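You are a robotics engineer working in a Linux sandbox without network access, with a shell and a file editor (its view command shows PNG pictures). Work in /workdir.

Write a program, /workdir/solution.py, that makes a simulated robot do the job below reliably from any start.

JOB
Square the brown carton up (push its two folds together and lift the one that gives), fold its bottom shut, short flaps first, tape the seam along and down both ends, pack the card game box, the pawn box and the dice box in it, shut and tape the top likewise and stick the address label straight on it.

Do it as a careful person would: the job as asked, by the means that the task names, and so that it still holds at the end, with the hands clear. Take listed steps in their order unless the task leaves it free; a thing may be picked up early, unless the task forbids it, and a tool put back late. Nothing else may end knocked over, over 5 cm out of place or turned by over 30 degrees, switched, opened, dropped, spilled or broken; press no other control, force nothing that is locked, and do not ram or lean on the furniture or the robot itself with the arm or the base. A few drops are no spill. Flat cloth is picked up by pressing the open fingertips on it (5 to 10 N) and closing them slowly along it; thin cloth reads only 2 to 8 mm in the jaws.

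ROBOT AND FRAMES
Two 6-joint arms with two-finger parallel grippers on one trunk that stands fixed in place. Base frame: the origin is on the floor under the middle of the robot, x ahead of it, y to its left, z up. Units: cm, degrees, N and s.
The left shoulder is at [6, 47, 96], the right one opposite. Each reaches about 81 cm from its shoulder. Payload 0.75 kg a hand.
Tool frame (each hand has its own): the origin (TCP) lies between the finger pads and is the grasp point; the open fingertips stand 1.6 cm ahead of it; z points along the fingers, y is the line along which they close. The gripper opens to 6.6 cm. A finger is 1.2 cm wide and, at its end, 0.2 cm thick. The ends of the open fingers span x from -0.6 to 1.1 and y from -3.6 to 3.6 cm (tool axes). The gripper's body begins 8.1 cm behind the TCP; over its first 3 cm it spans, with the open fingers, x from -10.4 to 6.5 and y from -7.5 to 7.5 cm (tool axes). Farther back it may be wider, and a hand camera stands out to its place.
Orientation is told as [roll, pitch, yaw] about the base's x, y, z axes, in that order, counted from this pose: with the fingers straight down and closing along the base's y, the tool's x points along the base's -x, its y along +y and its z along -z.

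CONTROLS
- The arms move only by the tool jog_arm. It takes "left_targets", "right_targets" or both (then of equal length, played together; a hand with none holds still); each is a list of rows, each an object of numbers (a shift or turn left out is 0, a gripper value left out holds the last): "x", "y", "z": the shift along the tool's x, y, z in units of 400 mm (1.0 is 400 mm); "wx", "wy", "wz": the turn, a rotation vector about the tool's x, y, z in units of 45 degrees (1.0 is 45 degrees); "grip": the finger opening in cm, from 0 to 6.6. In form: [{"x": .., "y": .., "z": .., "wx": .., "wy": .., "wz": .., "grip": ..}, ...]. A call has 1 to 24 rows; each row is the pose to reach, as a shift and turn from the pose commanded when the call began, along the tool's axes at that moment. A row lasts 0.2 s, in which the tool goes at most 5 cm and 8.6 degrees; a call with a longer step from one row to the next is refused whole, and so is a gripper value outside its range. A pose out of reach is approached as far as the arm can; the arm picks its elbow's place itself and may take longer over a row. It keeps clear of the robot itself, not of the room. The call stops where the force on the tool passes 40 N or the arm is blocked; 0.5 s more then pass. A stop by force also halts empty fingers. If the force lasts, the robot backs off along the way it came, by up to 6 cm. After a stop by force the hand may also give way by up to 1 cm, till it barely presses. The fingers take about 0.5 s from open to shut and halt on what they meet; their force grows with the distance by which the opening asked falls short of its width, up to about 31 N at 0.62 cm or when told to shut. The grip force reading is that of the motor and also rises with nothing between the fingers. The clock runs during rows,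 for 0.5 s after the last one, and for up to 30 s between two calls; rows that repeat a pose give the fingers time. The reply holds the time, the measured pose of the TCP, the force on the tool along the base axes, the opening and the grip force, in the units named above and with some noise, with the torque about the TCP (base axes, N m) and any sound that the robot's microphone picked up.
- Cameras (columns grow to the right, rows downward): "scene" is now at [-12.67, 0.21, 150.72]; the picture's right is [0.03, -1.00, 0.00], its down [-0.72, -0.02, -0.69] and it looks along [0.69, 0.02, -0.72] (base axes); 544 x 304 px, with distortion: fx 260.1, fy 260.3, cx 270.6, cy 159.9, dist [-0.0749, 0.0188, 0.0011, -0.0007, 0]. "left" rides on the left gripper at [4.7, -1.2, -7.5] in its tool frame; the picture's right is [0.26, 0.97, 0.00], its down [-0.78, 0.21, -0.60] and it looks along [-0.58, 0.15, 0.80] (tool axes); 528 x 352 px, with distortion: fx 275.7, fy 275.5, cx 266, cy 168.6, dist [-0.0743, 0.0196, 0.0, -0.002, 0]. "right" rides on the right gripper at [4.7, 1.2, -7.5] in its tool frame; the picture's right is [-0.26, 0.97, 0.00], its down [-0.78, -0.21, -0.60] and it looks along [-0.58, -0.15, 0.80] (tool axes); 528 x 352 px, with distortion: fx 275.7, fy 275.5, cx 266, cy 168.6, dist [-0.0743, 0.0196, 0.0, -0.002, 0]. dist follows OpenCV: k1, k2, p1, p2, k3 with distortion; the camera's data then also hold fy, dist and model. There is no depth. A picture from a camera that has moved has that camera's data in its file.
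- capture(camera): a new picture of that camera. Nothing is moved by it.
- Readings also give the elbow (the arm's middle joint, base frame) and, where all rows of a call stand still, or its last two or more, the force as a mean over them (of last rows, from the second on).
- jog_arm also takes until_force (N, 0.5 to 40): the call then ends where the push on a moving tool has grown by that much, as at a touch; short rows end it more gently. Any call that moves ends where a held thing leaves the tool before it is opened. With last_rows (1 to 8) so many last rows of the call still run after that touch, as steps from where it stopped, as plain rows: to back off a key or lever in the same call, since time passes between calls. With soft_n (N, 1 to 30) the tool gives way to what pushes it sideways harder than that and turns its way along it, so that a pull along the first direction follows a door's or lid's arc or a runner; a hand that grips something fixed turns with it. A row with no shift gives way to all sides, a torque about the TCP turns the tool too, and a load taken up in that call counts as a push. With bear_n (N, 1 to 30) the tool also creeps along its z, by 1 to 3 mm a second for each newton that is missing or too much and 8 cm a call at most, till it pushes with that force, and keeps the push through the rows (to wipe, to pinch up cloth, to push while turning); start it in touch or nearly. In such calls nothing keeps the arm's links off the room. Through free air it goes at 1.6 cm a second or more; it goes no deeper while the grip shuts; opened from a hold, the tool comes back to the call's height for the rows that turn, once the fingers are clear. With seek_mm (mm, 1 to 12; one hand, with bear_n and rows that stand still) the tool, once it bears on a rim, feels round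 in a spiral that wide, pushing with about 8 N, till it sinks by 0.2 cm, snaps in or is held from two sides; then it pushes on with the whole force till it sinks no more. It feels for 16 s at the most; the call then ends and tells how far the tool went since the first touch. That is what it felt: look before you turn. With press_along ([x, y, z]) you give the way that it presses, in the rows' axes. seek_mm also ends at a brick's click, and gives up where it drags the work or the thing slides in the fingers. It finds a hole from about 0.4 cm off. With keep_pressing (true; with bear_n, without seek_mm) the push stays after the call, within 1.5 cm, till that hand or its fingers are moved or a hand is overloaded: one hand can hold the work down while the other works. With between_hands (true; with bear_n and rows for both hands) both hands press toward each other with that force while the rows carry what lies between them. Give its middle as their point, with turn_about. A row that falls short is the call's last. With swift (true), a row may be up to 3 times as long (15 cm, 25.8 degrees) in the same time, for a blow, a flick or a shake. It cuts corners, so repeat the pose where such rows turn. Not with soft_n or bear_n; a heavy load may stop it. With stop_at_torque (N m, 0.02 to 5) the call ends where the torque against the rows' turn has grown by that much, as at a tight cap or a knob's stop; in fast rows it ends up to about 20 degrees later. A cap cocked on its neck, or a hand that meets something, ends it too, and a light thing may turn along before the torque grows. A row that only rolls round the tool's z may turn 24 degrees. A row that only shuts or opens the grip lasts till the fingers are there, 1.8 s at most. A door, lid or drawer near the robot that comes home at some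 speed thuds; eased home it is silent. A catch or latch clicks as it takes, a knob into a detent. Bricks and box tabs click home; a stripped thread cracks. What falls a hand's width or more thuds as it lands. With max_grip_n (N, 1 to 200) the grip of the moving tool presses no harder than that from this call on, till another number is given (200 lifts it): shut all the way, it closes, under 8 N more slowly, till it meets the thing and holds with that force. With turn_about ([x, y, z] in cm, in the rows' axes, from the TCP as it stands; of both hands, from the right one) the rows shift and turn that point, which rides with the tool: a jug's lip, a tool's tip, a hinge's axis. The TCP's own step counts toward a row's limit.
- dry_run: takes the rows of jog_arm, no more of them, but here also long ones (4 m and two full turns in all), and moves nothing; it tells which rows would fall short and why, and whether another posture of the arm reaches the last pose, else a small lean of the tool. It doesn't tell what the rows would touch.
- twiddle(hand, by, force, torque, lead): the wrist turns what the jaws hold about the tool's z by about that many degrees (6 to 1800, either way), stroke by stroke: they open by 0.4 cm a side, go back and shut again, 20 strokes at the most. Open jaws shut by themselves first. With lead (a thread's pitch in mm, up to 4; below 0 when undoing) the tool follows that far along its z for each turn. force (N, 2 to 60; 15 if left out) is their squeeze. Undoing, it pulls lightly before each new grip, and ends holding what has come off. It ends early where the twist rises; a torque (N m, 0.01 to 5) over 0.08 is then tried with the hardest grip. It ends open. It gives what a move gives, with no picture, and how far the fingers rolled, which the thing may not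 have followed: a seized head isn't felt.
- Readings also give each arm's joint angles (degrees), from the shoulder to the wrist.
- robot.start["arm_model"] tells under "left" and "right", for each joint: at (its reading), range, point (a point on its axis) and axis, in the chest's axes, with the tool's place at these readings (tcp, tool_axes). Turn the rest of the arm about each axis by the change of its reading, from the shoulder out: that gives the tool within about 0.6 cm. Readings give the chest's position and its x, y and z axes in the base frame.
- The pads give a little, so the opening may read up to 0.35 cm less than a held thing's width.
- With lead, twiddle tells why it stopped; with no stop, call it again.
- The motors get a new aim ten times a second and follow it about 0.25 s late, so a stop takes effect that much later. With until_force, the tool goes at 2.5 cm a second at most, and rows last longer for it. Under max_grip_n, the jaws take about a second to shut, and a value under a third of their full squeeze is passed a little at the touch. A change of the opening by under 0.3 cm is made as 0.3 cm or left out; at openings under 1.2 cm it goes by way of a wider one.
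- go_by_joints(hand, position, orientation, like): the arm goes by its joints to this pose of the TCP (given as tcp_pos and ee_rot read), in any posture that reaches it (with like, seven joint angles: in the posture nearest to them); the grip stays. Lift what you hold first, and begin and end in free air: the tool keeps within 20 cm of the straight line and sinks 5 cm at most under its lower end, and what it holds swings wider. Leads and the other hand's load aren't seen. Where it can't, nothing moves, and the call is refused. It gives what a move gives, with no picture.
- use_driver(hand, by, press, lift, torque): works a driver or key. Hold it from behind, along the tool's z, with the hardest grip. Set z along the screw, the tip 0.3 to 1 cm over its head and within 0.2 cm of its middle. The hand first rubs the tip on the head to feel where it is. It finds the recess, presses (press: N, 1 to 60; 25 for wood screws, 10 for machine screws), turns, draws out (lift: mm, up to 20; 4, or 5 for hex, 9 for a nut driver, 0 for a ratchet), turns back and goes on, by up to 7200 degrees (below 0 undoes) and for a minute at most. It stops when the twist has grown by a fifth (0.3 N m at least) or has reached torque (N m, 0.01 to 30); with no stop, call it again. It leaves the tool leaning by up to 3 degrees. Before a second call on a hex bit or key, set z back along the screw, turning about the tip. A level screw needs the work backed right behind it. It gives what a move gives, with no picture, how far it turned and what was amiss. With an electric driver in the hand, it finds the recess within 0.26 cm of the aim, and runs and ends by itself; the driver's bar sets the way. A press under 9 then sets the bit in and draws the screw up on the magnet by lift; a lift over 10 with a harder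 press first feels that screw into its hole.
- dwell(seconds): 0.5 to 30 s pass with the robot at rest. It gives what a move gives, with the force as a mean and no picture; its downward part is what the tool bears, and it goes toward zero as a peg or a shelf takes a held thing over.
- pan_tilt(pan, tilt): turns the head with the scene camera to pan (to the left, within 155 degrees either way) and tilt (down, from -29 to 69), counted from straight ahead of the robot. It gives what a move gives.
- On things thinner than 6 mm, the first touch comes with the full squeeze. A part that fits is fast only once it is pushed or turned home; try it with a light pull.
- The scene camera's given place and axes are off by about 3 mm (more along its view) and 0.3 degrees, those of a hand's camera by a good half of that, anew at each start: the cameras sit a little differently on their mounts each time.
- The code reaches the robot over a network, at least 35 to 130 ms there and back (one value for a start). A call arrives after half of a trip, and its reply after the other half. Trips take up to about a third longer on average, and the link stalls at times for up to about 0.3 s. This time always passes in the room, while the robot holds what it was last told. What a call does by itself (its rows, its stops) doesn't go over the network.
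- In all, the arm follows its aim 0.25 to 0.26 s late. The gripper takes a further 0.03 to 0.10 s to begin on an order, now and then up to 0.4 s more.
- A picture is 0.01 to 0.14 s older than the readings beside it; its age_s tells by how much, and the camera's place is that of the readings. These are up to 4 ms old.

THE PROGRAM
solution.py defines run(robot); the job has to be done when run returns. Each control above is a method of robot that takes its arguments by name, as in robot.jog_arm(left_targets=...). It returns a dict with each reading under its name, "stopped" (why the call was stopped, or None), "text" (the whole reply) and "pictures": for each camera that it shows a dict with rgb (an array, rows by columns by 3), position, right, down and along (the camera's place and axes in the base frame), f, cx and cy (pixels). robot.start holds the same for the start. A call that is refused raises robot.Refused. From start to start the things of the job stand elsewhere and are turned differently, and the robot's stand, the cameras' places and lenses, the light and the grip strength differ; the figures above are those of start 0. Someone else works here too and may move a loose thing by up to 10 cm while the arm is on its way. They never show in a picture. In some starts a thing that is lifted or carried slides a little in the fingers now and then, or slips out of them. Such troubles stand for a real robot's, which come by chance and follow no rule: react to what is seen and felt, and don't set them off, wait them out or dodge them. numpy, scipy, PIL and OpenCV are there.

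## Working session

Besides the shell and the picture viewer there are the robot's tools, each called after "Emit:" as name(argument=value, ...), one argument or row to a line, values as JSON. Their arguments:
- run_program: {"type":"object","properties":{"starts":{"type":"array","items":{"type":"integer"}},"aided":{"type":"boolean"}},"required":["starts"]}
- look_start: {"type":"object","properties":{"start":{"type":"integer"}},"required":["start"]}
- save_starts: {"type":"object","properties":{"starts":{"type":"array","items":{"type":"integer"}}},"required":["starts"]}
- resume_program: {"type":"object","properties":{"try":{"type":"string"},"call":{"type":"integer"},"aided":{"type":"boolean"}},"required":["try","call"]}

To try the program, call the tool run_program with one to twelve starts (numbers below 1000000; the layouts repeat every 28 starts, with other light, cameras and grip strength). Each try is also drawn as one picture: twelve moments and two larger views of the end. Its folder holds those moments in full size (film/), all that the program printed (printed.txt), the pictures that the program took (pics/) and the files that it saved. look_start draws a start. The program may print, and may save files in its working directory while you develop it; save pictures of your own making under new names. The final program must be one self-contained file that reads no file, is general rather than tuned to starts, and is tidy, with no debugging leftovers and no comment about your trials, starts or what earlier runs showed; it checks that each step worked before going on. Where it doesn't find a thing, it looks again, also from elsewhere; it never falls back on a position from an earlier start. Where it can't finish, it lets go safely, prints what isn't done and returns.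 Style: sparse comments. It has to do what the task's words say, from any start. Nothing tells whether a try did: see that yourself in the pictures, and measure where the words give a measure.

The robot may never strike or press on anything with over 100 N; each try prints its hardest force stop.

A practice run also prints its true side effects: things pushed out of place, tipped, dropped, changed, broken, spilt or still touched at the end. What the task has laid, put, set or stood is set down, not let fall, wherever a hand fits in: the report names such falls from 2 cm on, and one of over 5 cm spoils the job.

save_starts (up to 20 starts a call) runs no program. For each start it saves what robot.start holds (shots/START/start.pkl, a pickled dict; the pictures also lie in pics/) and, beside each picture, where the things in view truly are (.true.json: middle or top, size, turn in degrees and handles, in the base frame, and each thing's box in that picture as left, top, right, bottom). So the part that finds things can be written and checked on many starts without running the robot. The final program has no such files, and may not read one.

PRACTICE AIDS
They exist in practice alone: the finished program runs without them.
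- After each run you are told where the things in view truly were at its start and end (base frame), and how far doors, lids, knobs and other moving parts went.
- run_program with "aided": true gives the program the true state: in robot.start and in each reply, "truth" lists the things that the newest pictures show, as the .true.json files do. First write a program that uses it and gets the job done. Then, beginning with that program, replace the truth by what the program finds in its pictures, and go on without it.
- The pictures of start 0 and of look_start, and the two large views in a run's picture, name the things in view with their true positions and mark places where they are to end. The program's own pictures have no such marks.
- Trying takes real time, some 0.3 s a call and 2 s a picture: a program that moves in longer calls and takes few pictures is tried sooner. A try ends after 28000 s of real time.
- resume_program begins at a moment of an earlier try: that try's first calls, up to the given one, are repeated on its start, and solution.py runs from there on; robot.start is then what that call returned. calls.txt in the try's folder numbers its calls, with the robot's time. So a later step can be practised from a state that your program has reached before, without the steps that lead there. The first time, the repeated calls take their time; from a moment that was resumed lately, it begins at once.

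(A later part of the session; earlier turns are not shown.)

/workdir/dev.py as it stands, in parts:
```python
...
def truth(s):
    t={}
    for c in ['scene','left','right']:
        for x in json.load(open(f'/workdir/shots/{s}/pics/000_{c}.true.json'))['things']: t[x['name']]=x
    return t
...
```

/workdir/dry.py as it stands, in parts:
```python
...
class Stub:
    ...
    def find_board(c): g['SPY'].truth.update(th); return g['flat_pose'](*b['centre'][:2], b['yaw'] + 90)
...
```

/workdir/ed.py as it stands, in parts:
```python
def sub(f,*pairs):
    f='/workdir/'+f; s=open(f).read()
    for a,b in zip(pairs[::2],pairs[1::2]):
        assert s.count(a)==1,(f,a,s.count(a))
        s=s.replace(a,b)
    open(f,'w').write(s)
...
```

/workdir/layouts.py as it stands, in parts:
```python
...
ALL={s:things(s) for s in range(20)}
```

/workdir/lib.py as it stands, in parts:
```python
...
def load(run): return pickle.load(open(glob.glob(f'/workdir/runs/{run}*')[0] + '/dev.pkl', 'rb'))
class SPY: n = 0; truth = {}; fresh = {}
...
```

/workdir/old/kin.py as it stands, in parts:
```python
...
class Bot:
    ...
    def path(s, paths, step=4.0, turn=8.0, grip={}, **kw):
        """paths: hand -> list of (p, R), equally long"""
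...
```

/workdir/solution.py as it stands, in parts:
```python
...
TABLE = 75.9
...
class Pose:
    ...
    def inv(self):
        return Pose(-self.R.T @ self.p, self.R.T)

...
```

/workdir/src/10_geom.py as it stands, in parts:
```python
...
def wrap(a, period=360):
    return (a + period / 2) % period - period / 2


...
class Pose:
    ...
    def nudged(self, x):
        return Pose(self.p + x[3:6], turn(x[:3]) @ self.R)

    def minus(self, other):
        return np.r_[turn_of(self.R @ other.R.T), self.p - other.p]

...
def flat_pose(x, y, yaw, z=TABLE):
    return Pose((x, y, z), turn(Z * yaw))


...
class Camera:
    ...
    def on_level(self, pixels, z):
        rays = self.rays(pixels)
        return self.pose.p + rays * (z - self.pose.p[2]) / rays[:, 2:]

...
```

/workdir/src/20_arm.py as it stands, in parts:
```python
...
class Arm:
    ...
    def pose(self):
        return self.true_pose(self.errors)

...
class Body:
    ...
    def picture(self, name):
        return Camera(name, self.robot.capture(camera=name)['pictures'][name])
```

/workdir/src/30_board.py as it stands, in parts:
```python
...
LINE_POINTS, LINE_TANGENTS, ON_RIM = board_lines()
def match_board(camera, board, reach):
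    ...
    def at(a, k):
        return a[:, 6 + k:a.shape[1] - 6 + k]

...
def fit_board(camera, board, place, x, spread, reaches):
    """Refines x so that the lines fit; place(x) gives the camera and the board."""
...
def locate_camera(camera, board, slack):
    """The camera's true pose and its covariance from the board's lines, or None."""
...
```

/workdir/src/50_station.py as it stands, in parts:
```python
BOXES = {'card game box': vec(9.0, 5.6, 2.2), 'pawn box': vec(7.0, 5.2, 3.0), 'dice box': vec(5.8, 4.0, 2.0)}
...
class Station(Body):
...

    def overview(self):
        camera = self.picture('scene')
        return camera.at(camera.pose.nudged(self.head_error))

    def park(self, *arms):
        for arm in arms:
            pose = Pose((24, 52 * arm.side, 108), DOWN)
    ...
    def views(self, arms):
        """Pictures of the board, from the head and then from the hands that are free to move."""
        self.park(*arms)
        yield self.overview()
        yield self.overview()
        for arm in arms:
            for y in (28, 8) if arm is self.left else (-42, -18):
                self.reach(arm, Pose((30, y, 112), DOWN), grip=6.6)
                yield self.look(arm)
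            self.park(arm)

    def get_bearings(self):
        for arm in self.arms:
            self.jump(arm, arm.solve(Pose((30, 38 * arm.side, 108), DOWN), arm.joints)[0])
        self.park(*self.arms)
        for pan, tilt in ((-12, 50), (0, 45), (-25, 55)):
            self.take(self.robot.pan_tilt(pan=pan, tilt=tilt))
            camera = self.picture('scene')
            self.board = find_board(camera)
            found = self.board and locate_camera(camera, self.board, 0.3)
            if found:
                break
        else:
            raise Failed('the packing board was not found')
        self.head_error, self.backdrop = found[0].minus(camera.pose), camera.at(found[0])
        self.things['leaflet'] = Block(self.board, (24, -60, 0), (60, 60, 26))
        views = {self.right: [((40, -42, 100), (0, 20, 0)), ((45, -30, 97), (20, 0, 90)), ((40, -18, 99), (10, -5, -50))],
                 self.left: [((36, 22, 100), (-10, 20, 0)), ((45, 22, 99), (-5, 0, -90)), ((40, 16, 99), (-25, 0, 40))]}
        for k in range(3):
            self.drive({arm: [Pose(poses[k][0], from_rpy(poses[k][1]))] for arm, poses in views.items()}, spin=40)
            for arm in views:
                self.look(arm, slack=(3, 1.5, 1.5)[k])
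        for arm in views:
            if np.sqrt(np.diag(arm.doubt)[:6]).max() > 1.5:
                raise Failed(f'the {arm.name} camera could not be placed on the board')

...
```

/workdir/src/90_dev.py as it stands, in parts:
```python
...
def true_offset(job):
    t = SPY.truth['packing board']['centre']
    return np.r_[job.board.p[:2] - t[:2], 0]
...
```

```bash
cd /workdir && sed -n 250,450p src/60_steps.py; cat src/90_dev.py
```

```text
        self.move(left, left.goal.shifted(4 * Z), speed=8)
        GT(self) #dev
        self.return_gun()
        self.see_carton(self.carton)

    def flip(self):
        """Turns the carton over between both hands, whose open fingers straddle two opposite edges."""
        was, depth = self.carton, 2.3
        corner = was.wall(NEAR_END)[0] + was.wall(LEFT_SIDE)[0] + heading(-45) * (3.3 - CARD * 2 ** 0.5)
        axis, (x, y), low = unit(-corner), self.spot(), TABLE + HIGH / 2 + CARD + depth
        start = was.pose.shifted(-depth * Z)
        stages = [(0, start), (0, start.shifted(3 * Z))]
        stages += [(t, flat_pose(x, y, -40 - 8 * t, TABLE + 21 - 3 * t)) for t in np.linspace(0, 1, 13)]
        stages += [(1, flat_pose(x, y, -48, low + up)) for up in (2, 0)]

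        def hand(arm, stage, off=0.0, up=0.0):
            t, frame = stage
            dip = 20 * cosd(180 * t) - 17 if arm is self.left else 33 * cosd(180 * t) + 3
            inward = heading(-45) * arm.side
            touch = arm.side * corner - inward * (off + 0.55 * abs(sind(dip)))
            frame = frame.turned(frame.R @ axis * 180 * t).shifted(up * Z)
            return frame @ tip(touch, aim(inward * cosd(dip) - Z * sind(dip), heading(45)))

        def carry(stages, force=7.0, off=0.0, up=0.0, speed=8):
            self.drive({arm: [hand(arm, stage, off, up) for stage in stages] for arm in self.arms}, speed, spin=25,
                       push={arm: stages[-1][1].R @ axis * force * arm.side for arm in self.arms})

        for arm in (self.right, self.left):
            self.reach(arm, hand(arm, stages[0], 5, 5), [hand(arm, stage) for stage in stages], grip=6.6)
        carry(stages[:1], 0, off=3.5)
        carry(stages[:1], 0, off=0.5, speed=5)
        carry(stages[:1], speed=3)
        for part in (stages[1:3], stages[3:9], stages[9:-1]):
            carry(part)
            TC(self); P(self.left.opening, self.right.opening) #dev
        carry(stages[-1:], speed=4)
        carry(stages[-1:], 0)
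        carry(stages[-1:], 0, off=4, speed=6)
        carry(stages[-1:], 0, off=6, up=5)
        self.see_carton(Carton.standing(x, y, -48 + 2 * np.degrees(np.arctan2(axis[1], axis[0])), 180 - was.angle, sealed=True))

    def box_grips(self, arm, name, pose, tilts=(15,), rolls=(0,), offsets=(0,)):
        """The ways, in the box's frame, in which this hand can take it there, with their cost; the best first."""
        width, height = BOXES[name][1:]
        grips, opening = [], arm.opening
        arm.opening = min(width + 1.8, 6.6)
        for way, tilt, roll, offset in itertools.product((0, 180), tilts, rolls, offsets):
            low = 0.3 + 0.55 * sind(tilt) + arm.opening / 2 * abs(sind(roll))
            grip = tip((offset + (height / 2 - low) * sind(tilt), 0, low), pointing(0, 90 - tilt)).turned(X * roll)
            grip = grip.turned(Z * way, np.zeros(3))
            track, cost = arm.best_track([(pose @ grip).shifted(8 * Z), pose @ grip])
            room = -1 if track is None else self.room(arm, track, ('table', name)).min()
            if room > 0.1:
                grips.append((cost / 10 + tilt / 20 + abs(roll) / 4 + abs(offset) + 3 / min(room, 3), arm, grip))
        arm.opening = opening
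        return sorted(grips, key=lambda choice: choice[0])

    def pick(self, arm, name, grip):
        width = BOXES[name][1]
        pose = self.things[name].pose
        self.reach(arm, (pose @ grip @ Pose(3 * X)).shifted(10 * Z), [pose @ grip], grip=6.6)
        pose = self.see_box(arm, name)
        self.move(arm, (pose @ grip).shifted(8 * Z), (pose @ grip).shifted(3.5 * Z), speed=8, grip=min(width + 1.8, 6.6))
        self.picture(arm.name) #dev
        self.settle(arm, within=0.12)
        self.move(arm, pose @ grip, speed=5)
        S(arm) #dev
        self.grip(arm, 0, 10)
        arm.cargo, arm.load = box_block(name, grip.inv()).points(), (0.08, np.zeros(3))
        del self.things[name]
        self.move(arm, arm.goal.shifted(8 * Z), speed=10)
        S(arm); self.picture(arm.name) #dev

    def put(self, arm, name, grip, pose, rise):
        self.move(arm, (pose @ grip).shifted(1.5 * Z), speed=7)
        S(arm) #dev
        self.move(arm, pose @ grip, speed=3)
        S(arm) #dev
        self.grip(arm, min(BOXES[name][1] + 1.4, 6.6))
        arm.cargo, arm.load = np.zeros((0, 3)), (0.0, np.zeros(3))
        self.move(arm, arm.goal.shifted(rise * Z), speed=8)

    def relay_place(self, name, arm, grip):
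        """A free place on the board where this hand can put the box for the right one to take."""
        kept, places = self.things.pop(name), []
        for x, y, yaw in itertools.product(range(28, 50, 3), range(-9, 13, 3), (25, 55, 85, -95, -125, -155)):
            pose = flat_pose(x, y, yaw)
            outline = box_block(name, pose).points(3)
            room = min(block.distance(outline).min() for key, block in self.things.items() if key != 'table')
            if room > 2 and (np.abs(self.board.inv() @ outline)[:, :2] < MAT).all() and np.hypot(x - 6, y + 47) < 65:
                places.append((np.hypot(x - 35, y - 2) - 2 * min(room, 5), pose))
        self.things[name], best = kept, (np.inf, None)
        for _, pose in sorted(places, key=lambda place: place[0]):
            cost = self.effort(arm, [(pose @ grip).shifted(8 * Z), pose @ grip], name)
            grips = self.box_grips(self.right, name, pose) if cost < 40 else []
            if grips and cost / 10 + grips[0][0] < best[0]:
                best = (cost / 10 + grips[0][0], pose)
            if best[0] < 5:
                break
        return best[1]

    def relay(self, name):
        """Brings the box to where the right hand, which alone reaches into the carton, can take it well."""
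        grips = [choice for arm in self.arms for choice in self.box_grips(
            arm, name, self.things[name].pose, (0, 15, 30, 42), (0, -9, 9, -17, 17), (0, -1.8, 1.8))]
        for _, arm, grip in sorted(grips, key=lambda choice: choice[0])[:6]:
            place = self.relay_place(name, arm, grip)
            if place:
                break
        else:
            raise Failed(f'the {name} cannot be brought within reach')
        P(name, 'relay', arm.name, place.p, place.yaw, to_rpy(grip.R), grip.p) #dev
        self.park(*(other for other in self.arms if other is not arm))
        self.pick(arm, name, grip)
        self.reach(arm, (place @ grip).shifted(8 * Z), [place @ grip])
        self.put(arm, name, grip, place, 8)
        self.things[name] = box_block(name, place)
        self.park(self.left)

    def pack(self, name, level):
        right = self.right
        grips = self.box_grips(right, name, self.things[name].pose)
        if not grips or grips[0][0] > 6:
            self.relay(name)
            grips = self.box_grips(right, name, self.things[name].pose)
        grip = grips[0][2]
        self.pick(right, name, grip)
        rise = HIGH + FLAP + 2.5 - level
        places = [flat_pose(*self.carton.pose.p[:2], self.carton.pose.yaw + way, TABLE + level) for way in (0, 180)]
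        place = min(places, key=lambda place: right.best_track([(place @ grip).shifted(rise * Z), place @ grip])[1])
        self.reach(right, (place @ grip).shifted(rise * Z), [place @ grip])
        self.move(right, (place @ grip).shifted((rise - 10) * Z), speed=8)
        self.settle(right, within=0.12)
        self.picture('right') #dev
        self.put(right, name, grip, place, rise)
        self.see_carton(self.carton)
        T(name); P(place.p, place.yaw) #dev

    def stick_label(self):
        """Peels the label off by its free end, lays it on a flap from the other end on, and smooths it."""
        left, right = self.arms
        place = self.carton.rim @ Pose((0, 3.6, CARD / 2))

        def pinch(x, z):
            return tip((x, 0, z), aim(heading(0, 25), -Z))

        def wipe(x, z=0.0):
            return place @ tip((x, 0, z), pointing(0, 90))

        arc = [pinch(-4.4, 1.1), pinch(-4.2, 2), pinch(-3.4, 4.2), pinch(-2.2, 6.6), pinch(-2.2, 12)]
        self.reach(left, self.label @ pinch(-11, 5) @ Pose(2 * X), [self.label @ pinch(-4.4, 0)], grip=6.6)
        self.look(left)
        self.move(left, self.label @ pinch(-7.5, 0.2), speed=6, grip=3)
        self.settle(left, within=0.12)
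        self.move(left, self.label @ pinch(-4.4, 0.2), speed=4)
        self.grip(left, 0)
        self.move(left, *(self.label @ pose for pose in arc), speed=3)
        left.cargo = np.array([(x, 2.5, 11.5) for x in (-3.8, 3.8)])
        self.reach(left, place @ arc[-1], [place @ arc[0]])
        self.move(left, place @ pinch(-2.2, 8.5), speed=6)
        self.settle(left, within=0.12)
        self.look(left) #dev
        self.move(left, *(place @ pose for pose in arc[-2::-1]), speed=4)
        self.reach(right, wipe(3.5, 6), [wipe(5), wipe(-5)], grip=4)
        self.move(right, wipe(3.5, 1), speed=6)
        self.move(right, wipe(3.5), speed=3, push={right: -6 * Z})
        self.grip(left, 1.5)
        self.move(left, place @ pinch(-8, 1.5), speed=3)
        self.move(left, place @ pinch(-15, 6), speed=8)
        self.park(left)
        for opening in (4.0, 6.0, 1.6):
            self.move(right, right.goal.shifted(Z), speed=5)
            self.move(right, wipe(5, 1), speed=8, grip=opening)
            self.move(right, wipe(5), speed=3, push={right: -5 * Z})
            self.move(right, wipe(-5.2), speed=3, push={right: -5 * Z})
            S(right); TC(self); T('address') #dev
        self.move(right, right.goal.shifted(6 * Z), speed=8)
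        self.see_carton(self.carton)

    def close_end(self):
        self.swivel(self.spot(), -60)
        self.fold_short_flaps()
        for side in (FAR_END, NEAR_END):
            self.crease(side, 10)
        self.swivel(self.spot(), -30)
        self.fold_long_flaps()
        self.tape()

    def work(self):
        self.get_bearings()
        self.square_up(11)
        self.stand_up(-60)
        self.close_end()
        self.flip()
        self.swivel(self.spot(-26), -90)
        for name, level in zip(BOXES, (1.0, 3.0, 5.9)):
            self.pack(name, level)
        self.close_end()
        self.stick_label()


import pickle, os, sys, time
np.set_printoptions(linewidth=200, suppress=True, precision=2)


class Spy:
    """Dev only: counts calls, logs replies and snapshots the job before each call."""
    def __init__(s, robot, n=0):
        s.r, s.n, s.job, s.snaps, s.log, s.start, s.Refused, s.truth, s.pics = robot, n, None, {}, [], robot.start, robot.Refused, {}, {}
        s.note(robot.start)
    def note(s, r):
        s.fresh = {t['name']: t for t in r.get('truth', [])}; s.truth.update(s.fresh)
    def snap(s):
        if s.job is not None:
            d = {k: v for k, v in s.job.__dict__.items() if k not in ('robot', 'arms', 'planned') and k != 'seen' and not isinstance(v, Camera)}
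            s.snaps[s.n] = pickle.dumps(pack(d))
    def __getattr__(s, name):
        def call(**kw):
            s.snap(); r = getattr(s.r, name)(**kw); s.n += 1; s.note(r)
            e = {k: v for k, v in r.items() if k not in ('pictures', 'text', 'truth')}
            e.update(n=s.n, call=name, kw={k: v for k, v in kw.items() if 'targets' not in k}, truth=dict(s.fresh), fn=[f.name for f in __import__('traceback').extract_stack()[-6:-1]])
            if r.get('stopped'): P('STOPPED', name, r['stopped'])
            for line in r.get('text', '').split('\n')[:0 if r.get('heard') == 'rip' else 99]:
                if 'sound' in line or 'heard' in line: P('SOUND', line)
            for c, p in r.get('pictures', {}).items(): s.pics[s.n] = (c, p)
            s.log.append(e); s.last = r
            return r
        return call


def pack(o):
    if isinstance(o, dict): return {k: pack(v) for k, v in o.items()}
    if type(o) in (list, tuple): return type(o)(pack(v) for v in o)
    if type(o).__name__ in CLASSES: return {'__class__': type(o).__name__, **pack(o.__dict__)}
    return o
def unpack(o):
    if isinstance(o, dict) and '__class__' in o:
        c = globals()[o['__class__']]; x = c.__new__(c); x.__dict__.update({k: unpack(v) for k, v in o.items() if k != '__class__'}); return x
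    if isinstance(o, dict): return {k: unpack(v) for k, v in o.items()}
    if type(o) in (list, tuple): return type(o)(unpack(v) for v in o)
    return o
CLASSES = [k for k, v in list(globals().items()) if isinstance(v, type) and v.__module__ == __name__]
LINES = []
def P(*a):
    LINES.append(f'[{SPY.n}] ' + ' '.join(str(np.round(x, 2)) if isinstance(x, (np.ndarray, float)) else str(x) for x in a))
def T(*names):
    for k, t in SPY.truth.items():
        if any(n in k for n in names): P('  T' if k in SPY.fresh else '  t(old)', k.replace('brown carton', 'bc'), *[f'{a}={t[a]}' for a in ('centre', 'yaw', 'tilt', 'now', 'axis') if a in t])
def ANG():
    f = {k[13:]: t['now'] for k, t in SPY.fresh.items() if 'now' in t}
    w = [v if 'back' not in k else 180 - v for k, v in f.items() if 'wall' in k]
    P('  wall', round(w[0], 1) if w else None, *[e + ' ' + ' '.join(f"{s[0]}={f[f'{s} {e} flap']:.0f}" for s in ('left', 'right', 'front', 'back') if f'{s} {e} flap' in f) for e in ('bottom', 'top')])
def Q(*arms):
    for a in arms: P(a.name, 'q', a.joints)
def S(*arms):
    for a in arms: P(a.name[0], 'tip', np.round(a.pose @ (1.6 * Z), 1), 'miss', np.round(a.pose.minus(a.goal), 1), 'tw', round(a.twist(), 2), 'F', a.force, 'w', a.opening)


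def run(robot):
    global SPY
    t0 = time.time()
    SPY = Spy(robot, RESUME[1] if RESUME else 0)
    if RESUME:
        old = pickle.load(open(f'/workdir/runs/{RESUME[0]}/dev.pkl', 'rb'))
        job = Job.__new__(Job); job.__dict__.update(unpack(pickle.loads(old['snaps'][RESUME[1]]))); job.robot = SPY; job.__dict__.setdefault('sounds', '')
        for a in (job.left, job.right):
            for k, v in dict(cargo=np.zeros((0, 3)), adrift=False).items(): a.__dict__.setdefault(k, v)
        job.arms = (job.left, job.right)
        if 'backdrop' in old: job.backdrop = unpack(old['backdrop'])
        SPY.snaps = {k: v for k, v in old['snaps'].items() if k <= RESUME[1]}
        for e in old['log']:
            if e['n'] <= RESUME[1]:
                SPY.truth.update(e['truth']); SPY.log.append(e)
                if sum('brown carton ' in k for k in e['truth']) > 5: SPY.seen = e['truth']
    else:
        job = Job(SPY)
    SPY.job = job
    try:
        experiment(job)
    except Exception:
        import traceback; P(traceback.format_exc())
    SPY.snap()
    pickle.dump(dict(snaps=SPY.snaps, log=SPY.log, pics=SPY.pics, backdrop=pack(getattr(job, 'backdrop', None))), open('dev.pkl', 'wb'))
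    P('real time', time.time() - t0)
    open('log.txt', 'w').write('\n'.join(LINES) + '\n')


SIDES = ('left', 'right', 'back', 'front')
def true_carton(job, like=None, fresh=None):
    f = {k[13:]: t for k, t in (fresh or SPY.fresh).items() if k.startswith('brown carton ') and 'now' in t}
    old = {k[13:]: t for k, t in SPY.truth.items() if k.startswith('brown carton ') and 'now' in t}
    w = [t['now'] if 'back' not in k else 180 - t['now'] for k, t in [*f.items(), *old.items()] if 'wall' in k]
    c = Carton(Pose(), w[0]); a, b = [], []
    if 'brown carton' in (fresh or SPY.fresh): f['front wall'] = dict((fresh or SPY.fresh)['brown carton'])
    for k, t in f.items():
        side = SIDES.index(k.split()[0])
        if 'wall' in k: m, _, _, n = c.wall(side); a.append(m + 0.2 * n); b.append(t['centre'])
        else:
            h, d, _ = c.flap(side, t['now'], 1 if 'top' in k else -1); a += [h, h + 4 * d]; b += [t['pivot'], t['centre']]
    a, b = np.array(a), np.array(b)
    assert len(a) > 3
    R = Rotation.align_vectors(b - b.mean(0), a - a.mean(0))[0].as_matrix()
    p = b.mean(0) - R @ a.mean(0) + true_offset(job)
    sx, sz = max(itertools.product((1, -1), (1, -1)), key=lambda s: np.trace(like.pose.R.T @ R @ np.diag([s[0], s[0] * s[1], 3 * s[1]])))
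    names = SIDES[:2][::sx] + SIDES[2:][::sx * sz]
    flaps = [{**old, **f}.get(f"{n} {'top' if sz > 0 else 'bottom'} flap", {}).get('now', np.nan) for n in names]
    return Carton(Pose(p, R @ np.diag([sx, sx * sz, sz])), w[0] if sz > 0 else 180 - w[0], np.where(np.isnan(flaps), like.flaps, flaps), like.sealed)
def true_offset(job):
    t = SPY.truth['packing board']['centre']
    return np.r_[job.board.p[:2] - t[:2], 0]
def CS(c): return f'{np.round(c.pose.p, 1)} yaw {c.pose.yaw:.1f} ' + (f'z {c.pose.R[:, 2]} ' if c.pose.R[2, 2] < 0.9997 else '') + f'th {c.angle:.1f} {np.round(c.flaps)}'
def TC(job, look=True):
    if look: job.picture('scene')
    if not SPY.fresh: return job.carton
    try: c = true_carton(job, job.carton); P('  C', CS(c)); return c
    except Exception: P('  C?')
def true_box(job, name):
    t = SPY.truth[name]; return flat_pose(*(t['centre'] + true_offset(job))[:2], t['yaw'] + 90)
def true_gun(job):
    t = next((t for k, t in SPY.truth.items() if 'tape gun' in k), None)
    K = flat_pose(*(t['centre'] + true_offset(job))[:2], t['yaw'], 78.8) if t else job.board @ flat_pose(-0.5, -31.6, 10.4, 2.9)
    return K @ Pose((14.15, -5.1, 0))
def GT(j):
    j.picture('scene'); j.picture('right')
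    for k, t in SPY.fresh.items():
        if 'tape gun' in k: P('  G', np.round(GUN_GRIP @ (j.right.pose.inv() @ (t['centre'] + true_offset(j))) - (-14.15, 5.1, 0), 1), j.right.opening)
def true_pose(j, name):
    if name == 'tape gun': return true_gun(j)
    p = true_box(j, 'address label' if name == 'label' else name); return p
def TP(j, name, pose):
    full = next((k for k in SPY.truth if name in k and 'feeder' not in k), None)
    if not full: return P('  see', name, pose.p[:2], round(pose.yaw), f'q{j.seen[0]:.2f}')
    d = pose.minus(true_pose(j, name)); P('  see', name, f'q{j.seen[0]:.2f} err', np.round(d[3:5], 1), round(wrap(d[2], 180)), '' if full in SPY.fresh else '(old)')
def TS(j, c):
    try:
        t = true_carton(j, c); d = c.pose.minus(t.pose); e = f'err {np.round(d[3:5], 1)} {d[2]:.1f} th{c.angle - t.angle:+.0f} {np.round(c.flaps - t.flaps)}'
    except Exception: e = ''
    P('  see', CS(c), f'q{j.seen[0]:.2f}', e)
def draw(seen, size=330, evidence=False):
    q, sight, shape = seen; cam = sight.camera
    if not shape: return cv2.resize(cam.image.astype(np.uint8), (size, size))
    uv = cam.project(shape[0]); c = (uv.max((0, 1)) + uv.min((0, 1))) / 2; k = size / (np.ptp(uv, axis=(0, 1)).max() * 1.25 + 10)
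    im = cam.image
    if evidence: im = im * 0.4 + (cv2.resize(sight.evidence, im.shape[1::-1])[..., None] + 1) * 75
    im = cv2.warpAffine(im, np.c_[np.eye(2) * k, size / 2 - k * c], (size, size), flags=cv2.INTER_CUBIC).clip(0, 255).astype(np.uint8)
    for f, w in zip(*shape):
        for i in range(4):
            pts = np.linspace(f[i], f[(i + 1) % 4], 14)
            for p in cam.project(pts)[in_view(cam.pose.p, pts, shape[0]) & (w[i] > 0)]: cv2.circle(im, tuple(np.round((p - c) * k + size / 2).astype(int).tolist()), 1, (0, 255, 255), -1)
    cv2.putText(im, f'{q:.2f}', (3, 14), 0, 0.5, (255, 255, 0), 1); return im
def sheet(tiles, cols=5, name='/workdir/tmp/m.png'):
    tiles = tiles + [0 * tiles[0]] * (-len(tiles) % cols)
    cv2.imwrite(name, np.vstack([np.hstack(tiles[i:i + cols]) for i in range(0, len(tiles), cols)])[..., ::-1])
```

```bash
cd /workdir && cat mk dry.py dryall lib.py ed.py layouts.py tmp/c.py exp/full.py exp/common.py lg see; ls runs | tail -5
```

```text
#!/bin/bash
# mk exp.py [run call]
cd /workdir; { cat src/[1-9]*.py; if [ -n "$2" ]; then echo "RESUME = ('$2', $3)"; else echo "RESUME = None"; fi; cat exp/common.py $1; } > solution.py; python3 -m py_compile solution.py
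[ -n "$2" ] && [ -z "$NODRY" ] && python3 dry.py
# offline run of solution.py with a robot that follows exactly; catches reach errors
import sys, os, pickle, numpy as np
sys.path.insert(0, '/workdir'); import shape
g = {'__name__': 'sol'}
src = open('/workdir/solution.py').read()
exec(compile(src, 'solution.py', 'exec'), g)
import layouts
N = int(os.environ.get('LAYOUT', 0))
class Stub:
    class Refused(Exception): pass
    def __init__(s): s.start = pickle.load(open(f'/workdir/shots/{N}/start.pkl', 'rb')) if not g['RESUME'] else {}; s.t = 0; s.lo = {}; s.hi = {}; s.near = {}; s.exact = {}
    def __getattr__(s, name):
        def call(**kw):
            job = g['SPY'].job; r = dict(stopped=None, text='', clock=s.t, heard='rip' if name == 'jog_arm' else '')
            tr = {}
            for a in (job.left, job.right):
                tr[a] = [(a.joints, a.opening)]
                q = a.joints; p = a.reading; w = a.opening
                rows = kw.get(a.name + '_targets')
                if rows:
                    last = g['Pose']()
                    for row in rows:
                        l = g['Pose'](40 * np.array([row[k] for k in 'xyz']), g['turn'](45 * np.array([row['w' + k] for k in 'xyz'])))
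                        d = l.minus(last); last = l; w = row.get('grip', w) or 2.17
                        if np.linalg.norm(d[:3]) > 8.6 or np.linalg.norm(d[3:]) > 5: print('ROW TOO LONG', g['SPY'].n, d.round(1))
                        p = a.command @ l; q2 = a.solve(p.shifted(a.errors[12:]), q)[0]
                        if abs(q2 - q).max() > 24: print('FAST JOINT', g['SPY'].n, a.name, (q2 - q).round(), q.round())
                        q = q2; tr[a].append((q, w))
                        s.lo[a.name] = np.minimum(s.lo.get(a.name, q), q); s.hi[a.name] = np.maximum(s.hi.get(a.name, q), q)
                if kw.get('hand') == a.name: q = np.delete(kw['like'], 2); p = a.chain(q)[0]
                if rows and s.exact.get(a) is not None: q = s.exact[a] - a.errors[:6]; p = a.chain(q)[0]
                r.update({a.name + '_tcp_pos': p.p, a.name + '_ee_rot': g['to_rpy'](p.R), a.name + '_joint angles': np.insert(q, 2, 0), a.name + '_ft_force': [0, 0, 0], a.name + '_torque': [0, 0, 0], a.name + '_gripper_width': w})
            s.exact = {}
            where = [f.name for f in __import__('traceback').extract_stack()[3:-2]]
            n = max(map(len, tr.values())); worst = {}
            for k in sorted(set(range(1, n, 3)) | {n - 1} - {0}):
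                cl = {a: shape.cloud(a, t[min(k, len(t) - 1)][0] + a.errors[:6], t[min(k, len(t) - 1)][1]) for a, t in tr.items()}
                found = {'arms': shape.gap(*cl.values())}
                for a, c in cl.items():
                    found[a.name + ' table'] = min((round(float((v[:, 2] - np.where(v[:, 0] < 21, 83.3, 75.9)).min()), 1) + 1.5 * (p == 'finger'), p) for p, v in c.items())
                    for key, ob in job.things.items():
                        if key not in ('table', 'stand') and not (key == 'carton' and set(where) & {'pack', 'crease', 'flip', 'swivel', 'run', 'square_up', 'stand_up', 'fold_short_flaps', 'fold_long_flaps'}): found[a.name + ' ' + key] = min((round(float(ob.distance(v).min()), 1), p) for p, v in c.items() if p != 'finger')
                for key, f in found.items(): worst[key] = min(worst.get(key, f), f)
            for key, f in worst.items():
                if f[0] < (2.5 if key == 'arms' else 1.2) and f[0] < s.near.get((key, *f[1:]), 99) - 0.5: s.near[(key, *f[1:])] = f[0]; print('NEAR', g['SPY'].n + 1, key, *f, *where[-5:-2])
            s.t += 0.6 + 0.2 * max(len(kw.get(k + '_targets', [])) for k in ('left', 'right')) + kw.get('seconds', 0)
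            if name == 'capture': r['pictures'] = {kw['camera']: pickle.load(open('/workdir/shots/0/start.pkl', 'rb'))['pictures'][kw['camera']]}
            return r
        return call
os.makedirs(f'/workdir/tmp/dry{N}', exist_ok=True); os.chdir(f'/workdir/tmp/dry{N}')
r = Stub()
if not g['RESUME']:
    th = layouts.ALL[N]; b = th['packing board']
    def find_board(c): g['SPY'].truth.update(th); return g['flat_pose'](*b['centre'][:2], b['yaw'] + 90)
    g['find_board'] = find_board; g['locate_camera'] = lambda c, b, s: (c.pose, np.eye(6) * 1e-4)
    def survey(j, c=None):
        g['t_survey'](j); j.expect(g['true_carton'](j, g['Carton'].lying(j.board, 2), th))
    g['Station'].survey = survey
for k, v in list(g.items()):
    if k.startswith('t_see'): setattr(g['Station'], k[2:], v)
plain = g['short_steps']
def short_steps(plans):
    out = plain(plans); r.exact = {a: st[:24][-1][3] for a, st in out.items()}; return out
g['short_steps'] = short_steps
g['STIFFNESS'] *= 1e3
g['run'](r)
log = open('log.txt').read()
print(log if len(sys.argv) > 1 else log[log.index('Traceback'):] if 'Traceback' in log else 'ok', 'time', round(r.t))
for k in r.lo: print(k, r.lo[k].round(), r.hi[k].round())
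#!/bin/bash
cd /workdir; export OMP_NUM_THREADS=1 OPENBLAS_NUM_THREADS=1
echo ${@:-$(seq 0 19)} | tr ' ' '\n' | xargs -P2 -I{} sh -c 'LAYOUT={} python3 dry.py > tmp/dry_{}.txt 2>&1'
for n in ${@:-$(seq 0 19)}; do echo "== $n $(grep -h "shift\|gun (" tmp/dry$n/log.txt | cut -d" " -f2- | tr "\n" " ")"; grep -v "^left\|^right\|^ok\|gun tape\|gun hover\|gun press\|make_way\|^  \|^Trace\|^ time" tmp/dry_$n.txt | sed 's/ work / /; s/NEAR //' | cut -c1-110; grep -A99 Trace tmp/dry_$n.txt | grep -o "in [a-z_]*$" | tr '\n' ' '; done
# offline access to the library: from lib import *
import glob, pickle, os, functools
exec(''.join(open(f).read() for f in sorted(glob.glob('/workdir/src/[1-9]*.py'))))
@functools.lru_cache(4)
def load(run): return pickle.load(open(glob.glob(f'/workdir/runs/{run}*')[0] + '/dev.pkl', 'rb'))
class SPY: n = 0; truth = {}; fresh = {}
def snap(run, n):
    """The job as it was after call n, and that call's picture if any."""
    old = load(run)
    j = Job.__new__(Job); j.__dict__.update(unpack(pickle.loads(old['snaps'][n]))); j.arms = (j.left, j.right)
    for a in j.arms: a.__dict__.setdefault('cargo', np.zeros((0, 3)))
    j.__dict__.setdefault('things', {})
    if old.get('backdrop'): j.backdrop = unpack(old['backdrop'])
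    else:
        src = old if 5 in old['pics'] else load('007'); c = Camera(*src['pics'][min(src['pics'])]); j.backdrop = c.at(c.pose.nudged(j.head_error))
    SPY.truth = {}; SPY.n = n
    for e in old['log']:
        if e['n'] <= n: SPY.truth.update(e['truth']); SPY.fresh = e['truth']
    cam = None
    if n in old['pics']:
        cam = Camera(*old['pics'][n]); cam = cam.at(cam.pose.nudged(j.head_error) if cam.name == 'scene' else getattr(j, cam.name).camera_pose())
    return j, cam
def flush(): print('\n'.join(re.sub(r' +', ' ', l) for l in LINES)); LINES.clear()
def sub(f,*pairs):
    f='/workdir/'+f; s=open(f).read()
    for a,b in zip(pairs[::2],pairs[1::2]):
        assert s.count(a)==1,(f,a,s.count(a))
        s=s.replace(a,b)
    open(f,'w').write(s)
def redef(f,name,text):
    """Replaces the function or method of this name."""
    import re
    f='/workdir/'+f; s=open(f).read()
    m=list(re.finditer(r'^( *)def %s\(' % name,s,re.M)); assert len(m)==1,(name,len(m)); m=m[0]
    e=re.search(r'\n+ {0,%d}\S' % len(m[1]),s[m.end():])
    end=m.end()+e.start() if e else len(s.rstrip())
    open(f,'w').write(s[:m.start()]+text.strip('\n')+s[end:])
import json,glob,pickle
def things(s):
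    th={}
    for f in glob.glob(f'/workdir/shots/{s}/pics/*.true.json'):
        d=json.load(open(f))
        for t in (d if isinstance(d,list) else d.get('things',d)): th[t['name']]=t
    return th
ALL={s:things(s) for s in range(20)}
import sys,time; sys.path.insert(0,'/workdir')
from lib import *
from layouts import ALL
tiles=[]; errs={}
for n in range(20):
    s=pickle.load(open(f'/workdir/shots/{n}/start.pkl','rb')); th=ALL[n]
    class R: start=s
    j=Job(R); cam=Camera('scene',s['pictures']['scene']); j.board=find_board(cam); f=locate_camera(cam,j.board,0.3); cam=j.backdrop=cam.at(f[0]); SPY.truth=SPY.fresh=th; t0=time.time(); line=f'{n}:'
    for name in BOUNDS:
        p=j.locate(cam,name)
        if p: j.note(name,p); d=p.minus(true_pose(j,name)); errs.setdefault(name,[]).append((d[3],d[4],wrap(d[2],180))); line+=f' q{j.seen[0]:.2f} {d[3]:+.1f}{d[4]:+.1f}{wrap(d[2],180):+3.0f}|'
        else: line+=f' q{j.seen[0]:.2f}    none    |'
        if n in (0,8,14): tiles.append(draw(j.seen,260))
    c=j.locate_carton(cam,Carton.lying(j.board,4),True)
    if n in (0,8,14): tiles.append(draw(j.seen,260))
    if c: t=true_carton(j,c,th); d=c.base.minus(t.base); line+=f' q{j.seen[0]:.2f} {d[3]:+.1f}{d[4]:+.1f}{d[2]:+3.0f} th{c.angle:.0f}'
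    print(line,round(time.time()-t0))
for k,v in errs.items(): print(k,np.median(v,0).round(2),np.std(v,0).round(2))
sheet(tiles,6)
def experiment(j): j.work()
def watch(arm, eye, target, up=-1):
    z = unit(np.asarray(target, float) - eye); cam = Pose(eye, aim(z, -up * Z))
    return cam @ arm.eye.inv()
def LT(j, cam='left'):
    j.picture(cam); t = SPY.fresh.get('address label')
    if t: P('  L', t['centre'], t.get('yaw'), t.get('tilt'), t.get('size'), 'in tool', j.left.pose.inv() @ (t['centre'] + true_offset(j)), [k for k in SPY.fresh if 'label' in k])
#!/bin/bash
# lg [run dir]: log without tape details
cd /workdir; D=$(ls -d runs/*$1 | tail -1); echo $D; grep -v '\] ~' $D/log.txt | sed 's/  */ /g; s/\[ /[/g; s/ \]/]/g'
#!/bin/bash
# see [cols scale]: montage of the last run's pictures
cd /workdir; D=$(ls -d runs/* | tail -1); python3 mont.py tmp/m.png ${1:-3} ${2:-1} $(ls $D/pics/*.png | grep -v '/000_' | tail -${3:-12})
060_start0
061_start0
062_start0
063_start1
063_start2
```

```bash
cd /workdir && cat > tmp/d.py <<'E'
import sys,time; sys.path.insert(0,'/workdir')
from lib import *
from layouts import ALL
for n in range(20):
    s=pickle.load(open(f'/workdir/shots/{n}/start.pkl','rb')); th=ALL[n]
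    cam=Camera('scene',s['pictures']['scene']); b=find_board(cam); t=th['packing board']
    spread=np.repeat([0.3,0.275],3)
    x,count,J=fit_board(cam,b,lambda x:(cam.at(cam.pose.nudged(x)),b),np.zeros(6),spread,(8,4,3))
    print(n,np.round(b.p[:2]-t['centre'][:2],1),round(wrap(b.yaw-t['yaw']-90,180),1),count,np.round(x,2), np.round(b.p[:2]), round(b.yaw))
E
python3 tmp/d.py
```

```text
0 [0.4 0.2] 0.5 233 [ 0.   -0.44  0.04 -0.67  0.   -0.22] [ 48. -17.] -6
1 [ 0.5 -0.2] -0.0 186 [-0.02 -0.73  0.11 -1.01 -0.03 -0.58] [ 49. -22.] -14
2 [0.1 0.5] -0.1 163 [-0.04 -0.45 -0.08 -0.78 -0.03  0.  ] [53. -4.] 15
3 [0.8 0. ] 0.0 197 [ 0.02 -0.59 -0.02 -0.6  -0.01 -0.87] [ 51. -20.] 5
4 [0.4 0. ] -0.4 179 [ 0.01 -0.03  0.   -0.03 -0.01 -0.02] [46. -7.] 4
5 [-0.   0.9] -0.1 255 [-0.42 -0.01 -0.2  -0.02  0.84 -0.03] [ 45. -22.] 2
6 [-0.2  1.1] -0.1 256 [ 0.14 -0.6   0.03 -1.09  0.07  0.01] [ 47. -11.] 7
7 [0.  0.7] -0.1 224 [ 0.01 -0.49  0.02 -0.97  0.22  0.03] [ 48. -12.] 6
8 [0.1 0.5] 0.4 225 [ 0.1  -0.54  0.15 -1.06  0.04  0.  ] [ 49. -18.] -4
9 [ 0.5 -0.1] -0.1 219 [-0.03 -0.64  0.03 -1.24 -0.01 -0.04] [ 48. -25.] -4
10 [ 0.3 -0.6] -0.1 243 [ 0.42 -0.31  0.16 -0.5  -0.79 -0.04] [ 50. -16.] 11
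11 [-0.3  1.4] -0.5 225 [-0.07 -0.7   0.03 -1.21  0.63 -0.02] [ 44. -22.] -6
12 [-0.3 -0.6] -0.2 219 [ 0.02 -0.7   0.12 -1.04 -0.02 -0.44] [ 50. -11.] -10
13 [0.8 0.4] 0.5 238 [-0.01 -0.1   0.01 -0.16  0.01 -0.04] [ 49. -14.] -10
14 [0.1 0.2] -0.2 198 [ 0.01 -0.56  0.08 -0.97  0.01 -0.06] [ 45. -22.] -7
15 [0.6 0.2] -0.4 258 [ 0.15 -0.39  0.03 -0.82 -0.01  0.15] [48. -9.] 10
16 [-0.5 -0.6] -0.0 185 [-0.01 -0.71 -0.   -1.03 -0.01 -0.42] [ 49. -12.] 5
17 [0.4 0. ] -0.4 245 [-0.02 -0.15 -0.01 -0.06 -0.01 -0.32] [ 48. -17.] 6
18 [0.3 0.5] -0.0 227 [ 0.02 -0.26  0.07 -0.52  0.02 -0.  ] [ 51. -23.] -8
19 [0.2 0.7] -0.0 210 [ 0.04 -0.62  0.05 -0.88  0.01 -0.41] [50. -8.] -1
```

```bash
cd /workdir && cat > tmp/d.py <<'E'
import sys,time; sys.path.insert(0,'/workdir')
from lib import *
from layouts import ALL
res={}
for n in range(20):
    s=pickle.load(open(f'/workdir/shots/{n}/start.pkl','rb')); th=ALL[n]
    cam=Camera('scene',s['pictures']['scene']); b=find_board(cam); t=th['packing board']
    found,seen,normal=match_board(cam,b,3)
    p=b.inv()@cam.on_level(seen,TABLE); d=p-LINE_POINTS[found]
    for q,dd,tt in zip(LINE_POINTS[found],d,LINE_TANGENTS[found]):
        ax=0 if abs(tt[1])>0.5 else 1
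        if abs(dd[ax])<0.5: res.setdefault((ax,round(q[ax],1)),[]).append(dd[ax])
for k in sorted(res): print(k,len(res[k]),np.median(res[k]).round(2),np.std(res[k]).round(2))
print(t)
E
python3 tmp/d.py
```

```text
(0, np.float64(-18.4)) 1464 0.06 0.06
(0, np.float64(-15.0)) 99 -0.12 0.13
(0, np.float64(-10.0)) 100 -0.09 0.14
(0, np.float64(-5.0)) 78 -0.02 0.14
(0, np.float64(0.0)) 57 -0.13 0.16
(0, np.float64(5.0)) 37 -0.11 0.19
(0, np.float64(10.0)) 39 -0.07 0.19
(0, np.float64(15.0)) 201 0.0 0.25
(0, np.float64(18.4)) 471 -0.35 0.14
(1, np.float64(-43.4)) 601 0.06 0.14
(1, np.float64(-40.0)) 124 0.07 0.2
(1, np.float64(-35.0)) 3 0.32 0.06
(1, np.float64(-30.0)) 30 -0.11 0.19
(1, np.float64(-25.0)) 103 0.02 0.15
(1, np.float64(-20.0)) 35 -0.01 0.17
(1, np.float64(-15.0)) 12 -0.21 0.26
(1, np.float64(-10.0)) 8 -0.12 0.13
(1, np.float64(-5.0)) 13 0.0 0.12
(1, np.float64(0.0)) 13 -0.17 0.25
(1, np.float64(5.0)) 21 -0.15 0.22
(1, np.float64(10.0)) 31 -0.18 0.19
(1, np.float64(15.0)) 26 0.07 0.17
(1, np.float64(20.0)) 50 -0.05 0.25
(1, np.float64(25.0)) 100 -0.15 0.23
(1, np.float64(30.0)) 58 -0.03 0.24
(1, np.float64(35.0)) 67 0.03 0.23
(1, np.float64(40.0)) 59 -0.1 0.23
(1, np.float64(43.4)) 435 -0.05 0.19
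{'name': 'packing board', 'centre': [49.9, -8.6, 75.4], 'size': [88.0, 38.0, 0.9], 'yaw': -91.0, 'tilt': 0, 'foot_top_z': [75.0, 75.9], 'box': [-16, -24, 265, 180]}
```

```bash
cd /workdir && python3 - <<'E'
from ed import *
sub('src/50_station.py','''    def overview(self):
        camera = self.picture('scene')
        return camera.at(camera.pose.nudged(self.head_error))

''','','''        yield self.overview()
        yield self.overview()
''','''        yield self.picture('scene')
        yield self.picture('scene')
''','''            camera = self.picture('scene')
            self.board = find_board(camera)
            found = self.board and locate_camera(camera, self.board, 0.3)
            if found:
                break''','''            self.backdrop = self.picture('scene')
            self.board = find_board(self.backdrop)
            if self.board:
                break''','''        self.head_error, self.backdrop = found[0].minus(camera.pose), camera.at(found[0])
''','')
sub('lib.py',"j.backdrop = c.at(c.pose.nudged(j.head_error))","j.backdrop = c","cam.pose.nudged(j.head_error) if","cam.pose if")
sub('src/90_dev.py','''    p = b.mean(0) - R @ a.mean(0) + true_offset(job)
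''','''    w_ = W(job) @ Pose(b.mean(0) - R @ a.mean(0), R); p, R = w_.p, w_.R
''','''def CS(c)''','''def W(job):
    t = SPY.truth['packing board']
    return job.board @ flat_pose(*t['centre'][:2], job.board.yaw + wrap(t['yaw'] + 90 - job.board.yaw, 180)).inv()
def CS(c)''',"return flat_pose(*(t['centre'] + true_offset(job))[:2], t['yaw'] + 90)","return W(job) @ flat_pose(*t['centre'][:2], t['yaw'] + 90)",
"K = flat_pose(*(t['centre'] + true_offset(job))[:2], t['yaw'], 78.8) if t","K = W(job) @ flat_pose(*t['centre'][:2], t['yaw'], 78.8) if t")
sub('tmp/c.py',"f=locate_camera(cam,j.board,0.3); cam=j.backdrop=cam.at(f[0]);","j.backdrop=cam;")
E
cat > tmp/d.py <<'E'
import sys,time; sys.path.insert(0,'/workdir')
from lib import *
from layouts import ALL
for n in range(20):
    th=ALL[n]; t=th['packing board']; b=flat_pose(*t['centre'][:2],wrap(t['yaw']+90,180))
    print(n,*[f"{k[:5]} {np.round((b.inv()@th[k]['centre'])[:2])} {wrap(th[k]['yaw']+90-b.yaw,180):.0f} |" for k in ('address label',*BOXES) if k in th])
print(list(ALL[0]))
E
python3 tmp/d.py; python3 tmp/c.py
```

```text
0 addre [ 9. 36.] 0 | card  [-13.  25.] 3 | pawn  [ 3. 24.] 81 | dice  [-18.  33.] -18 |
1 addre [ 9. 35.] 0 | card  [-16.  25.] 27 | pawn  [-6. 43.] 46 | dice  [-10.  35.] 3 |
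2 addre [ 9. 36.] 0 | card  [-12.  26.] 3 | pawn  [-1. 26.] 3 | dice  [-14.  35.] -6 |
3 addre [ 9. 35.] 0 | card  [-16.  25.] 73 | pawn  [ 2. 22.] 79 | dice  [-11.  42.] 1 |
4 addre [ 9. 35.] 0 | card  [-17.  27.] -78 | pawn  [-1. 26.] 3 | dice  [-12.  37.] 2 |
5 addre [ 9. 36.] 0 | card  [-12.  34.] -68 | pawn  [-2. 32.] 59 | dice  [-14.  44.] 2 |
6 addre [ 9. 35.] 0 | card  [-11.  29.] -48 | pawn  [ 0. 38.] -70 | dice  [-15.  42.] -73 |
7 addre [ 9. 35.] 0 | card  [-15.  31.] 22 | pawn  [10. 23.] -12 | dice  [-14.  42.] -43 |
8 addre [ 9. 36.] 0 | card  [-11.  26.] 74 | pawn  [-6. 44.] 80 | dice  [-18.  39.] -4 |
9 addre [ 9. 35.] 0 | card  [-15.  31.] 24 | pawn  [-4. 29.] 57 | dice  [-11.  39.] 18 |
10 addre [ 9. 35.] 0 | card  [-12.  25.] 3 | pawn  [ 2. 24.] -20 | dice  [-13.  34.] -13 |
11 addre [ 9. 35.] 0 | card  [-12.  26.] 3 | pawn  [ 2. 23.] 8 | dice  [-16.  43.] 11 |
12 addre [ 9. 35.] 0 | card  [-16.  26.] 54 | pawn  [ 9. 23.] -8 | dice  [-14.  42.] 30 |
13 addre [ 9. 36.] 0 | card  [-15.  26.] -50 | pawn  [-2. 29.] 13 | dice  [-12.  38.] 73 |
14 addre [ 9. 36.] 0 | card  [-10.  25.] 74 | pawn  [ 6. 24.] 53 | dice  [-18.  37.] -51 |
15 addre [ 9. 35.] 0 | card  [-12.  26.] 3 | pawn  [-1. 37.] 15 | dice  [-12.  42.] -44 |
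16 addre [ 9. 35.] 0 | card  [-16.  34.] 60 | pawn  [-2. 35.] -80 | dice  [-10.  45.] 28 |
17 addre [ 9. 36.] 0 | card  [-11.  25.] 33 | pawn  [ 0. 26.] -83 | dice  [-15.  36.] -52 |
18 addre [ 9. 35.] 0 | card  [-12.  27.] -24 | pawn  [-3. 43.] -69 | dice  [-16.  41.] -3 |
19 addre [ 9. 35.] 0 | card  [-12.  26.] 3 | pawn  [-1. 37.] 28 | dice  [-15.  39.] -67 |
['card game box', 'brown carton inside', 'pawn box', 'dice box', 'address label', 'brown carton front bottom flap', 'brown carton left bottom flap', 'brown carton back bottom flap', 'brown carton left wall', 'brown carton back wall', 'packing board', 'label feeder', 'brown carton left top flap', 'brown carton front top flap', 'brown carton back top flap']
0: q0.91 -0.1-0.1 -1| q0.76 +1.8-56.3-61| q0.95 +0.2+0.1 +0| q0.95 +0.3-0.1 -1| q0.96 +0.1+0.1 -1| q0.99 -0.2-0.2 -1 th2 4
1: q0.88 -0.3-0.2 -1| q0.89 +0.5-0.3 +1| q0.96 -0.1+0.1 +2| q0.89 +0.0-0.6-16| q0.94 -0.2+0.1 -0| q0.99 -0.5+0.1 +0 th4 4
2: q0.96 -0.4+0.2 -1| q0.49 +0.9-14.6+36| q0.97 +0.0-0.0 -0| q0.89 -0.0+0.2 +3| q0.92 -0.1-0.1 -3| q0.98 -0.2-0.1 -0 th2 4
3: q0.89 -0.0+0.0 +1| q0.92 -2.0-1.5-89| q0.92 -0.2+0.2 -0| q0.70 +0.1+0.3 +3| q0.93 -0.3+0.1 +0| q0.97 -0.0-0.3 -0 th4 4
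4: q0.91 +0.0+0.3 +1| q0.98 -0.1+0.2 +0| q0.89 -0.2+0.0 -0| q0.94 +0.1+0.3 -1| q0.92 -0.3-0.0 -1| q0.98 -0.2-0.0 +0 th2 4
5: q0.91 -0.1+0.1 -0| q0.72 -1.7+1.2+84| q0.92 +0.0-0.0 +2| q0.92 +0.2-0.1 -1| q0.96 -0.2-0.1 -0| q0.97 +0.0-0.1 -0 th2 4
6: q0.91 -0.1+0.1 -0| q0.98 -0.3-0.4 -0| q0.94 -0.1-0.4 +0| q0.85 -0.0-0.4 -8| q0.95 -0.1-0.4 +1| q0.98 -0.2-0.2 -0 th2 4
7: q0.91 -0.0-0.0 -0| q0.98 -0.5-0.3 +0| q0.92 -0.1-0.5 +0| q0.90 -0.2-0.2 +1| q0.95 -0.4-0.6 +0| q0.98 -0.2-0.3 +0 th2 4
8: q0.91 -0.1-0.0 -0| q0.74 +6.8-57.8-17| q0.89 +0.2-0.4 +0| q0.80 +0.1-0.6 +3| q0.86 +0.3-0.4 -3| q0.98 -0.2-0.3 -0 th2 5
9: q0.85 -0.6-1.2 -4| q0.62 +3.0-52.2-83| q0.93 -0.1+0.0 -0| q0.96 -0.1+0.0 -1| q0.97 -0.3+0.0 -0| q0.98 -0.2-0.1 +0 th2 4
10: q0.91 -0.1-0.2 -1| q0.70 -2.2+1.1+87| q0.94 -0.1+0.2 +1| q0.86 +0.0+0.1 +4| q0.96 -0.1+0.1 -1| q0.99 -0.1-0.0 -0 th2 4
11: q0.88 +0.2+0.1 +0| q0.84 +1.8-55.7-20| q0.93 -0.2-0.6 +0| q0.89 -0.3-0.5 +2| q0.90 -0.4-0.9 +1| q0.98 -0.3-0.5 +1 th2 5
12: q0.91 -0.1-0.1 -0| q0.97 -0.1-0.0 +0| q0.94 +0.1+0.2 -1| q0.97 +0.2+0.0 +0| q0.93 -0.2-0.1 -4| q0.98 -0.3+0.1 +0 th2 4
13: q0.89 -0.3-0.1 +0| q1.00 +0.4-0.0 +1| q0.93 +0.3+0.2 -1| q0.92 +0.5+0.1 -2| q0.91 +0.3+0.2 -2| q0.99 -0.2-0.1 -1 th3 4
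14: q0.89 -0.2+0.1 +0| q0.83 +3.3-59.2-20| q0.96 -0.0-0.2 +1| q0.96 +0.3-0.1 -4| q0.90 -0.2-0.2 +3| q0.98 -0.3-0.2 -1 th3 4
15: q0.91 -0.1-0.1 -1| q0.99 -0.3-0.2 +0| q0.95 -0.1-0.3 -1| q0.91 +0.2-0.3 -3| q0.91 -0.2-0.4 +1| q0.98 -0.2-0.3 +0 th2 4
16: q0.95 +0.0-0.1 -1| q0.98 +0.0-0.1 +1| q0.95 +0.1+0.3 +1| q0.95 +0.3+0.3 -0| q0.84 -0.1-0.1 -4| q0.98 -0.3+0.1 +0 th2 4
17: q0.92 +0.0-0.2 -0| q0.87 -1.3-1.4-83| q0.95 +0.0+0.1 +0| q0.89 +0.1+0.2 -0| q0.94 -0.3+0.0 -0| q0.99 -0.3-0.1 +0 th3 4
18: q0.90 +0.1-0.2 -1| q0.99 -0.1-0.0 -0| q0.96 -0.1-0.1 +0| q0.92 -0.2-0.3 -3| q0.94 -0.2-0.2 +2| q0.98 -0.3-0.1 -0 th2 4
19: q0.88 -0.0+0.0 +0| q0.99 -0.1-0.1 -0| q0.95 +0.1-0.1 +0| q0.88 +0.0+0.0 +1| q0.96 -0.1-0.0 -1| q0.99 -0.2-0.2 +0 th2 4
tape gun [-0.08 -0.05 -0.4 ] [0.17 0.29 1.02]
label [-0.08 -0.33 -0.02] [ 2.04 24.13 45.35]
card game box [-0.04 -0.01  0.12] [0.14 0.25 0.83]
pawn box [ 0.08 -0.01 -0.44] [0.18 0.28 4.31]
dice box [-0.16 -0.09 -0.34] [0.19 0.27 1.81]
```

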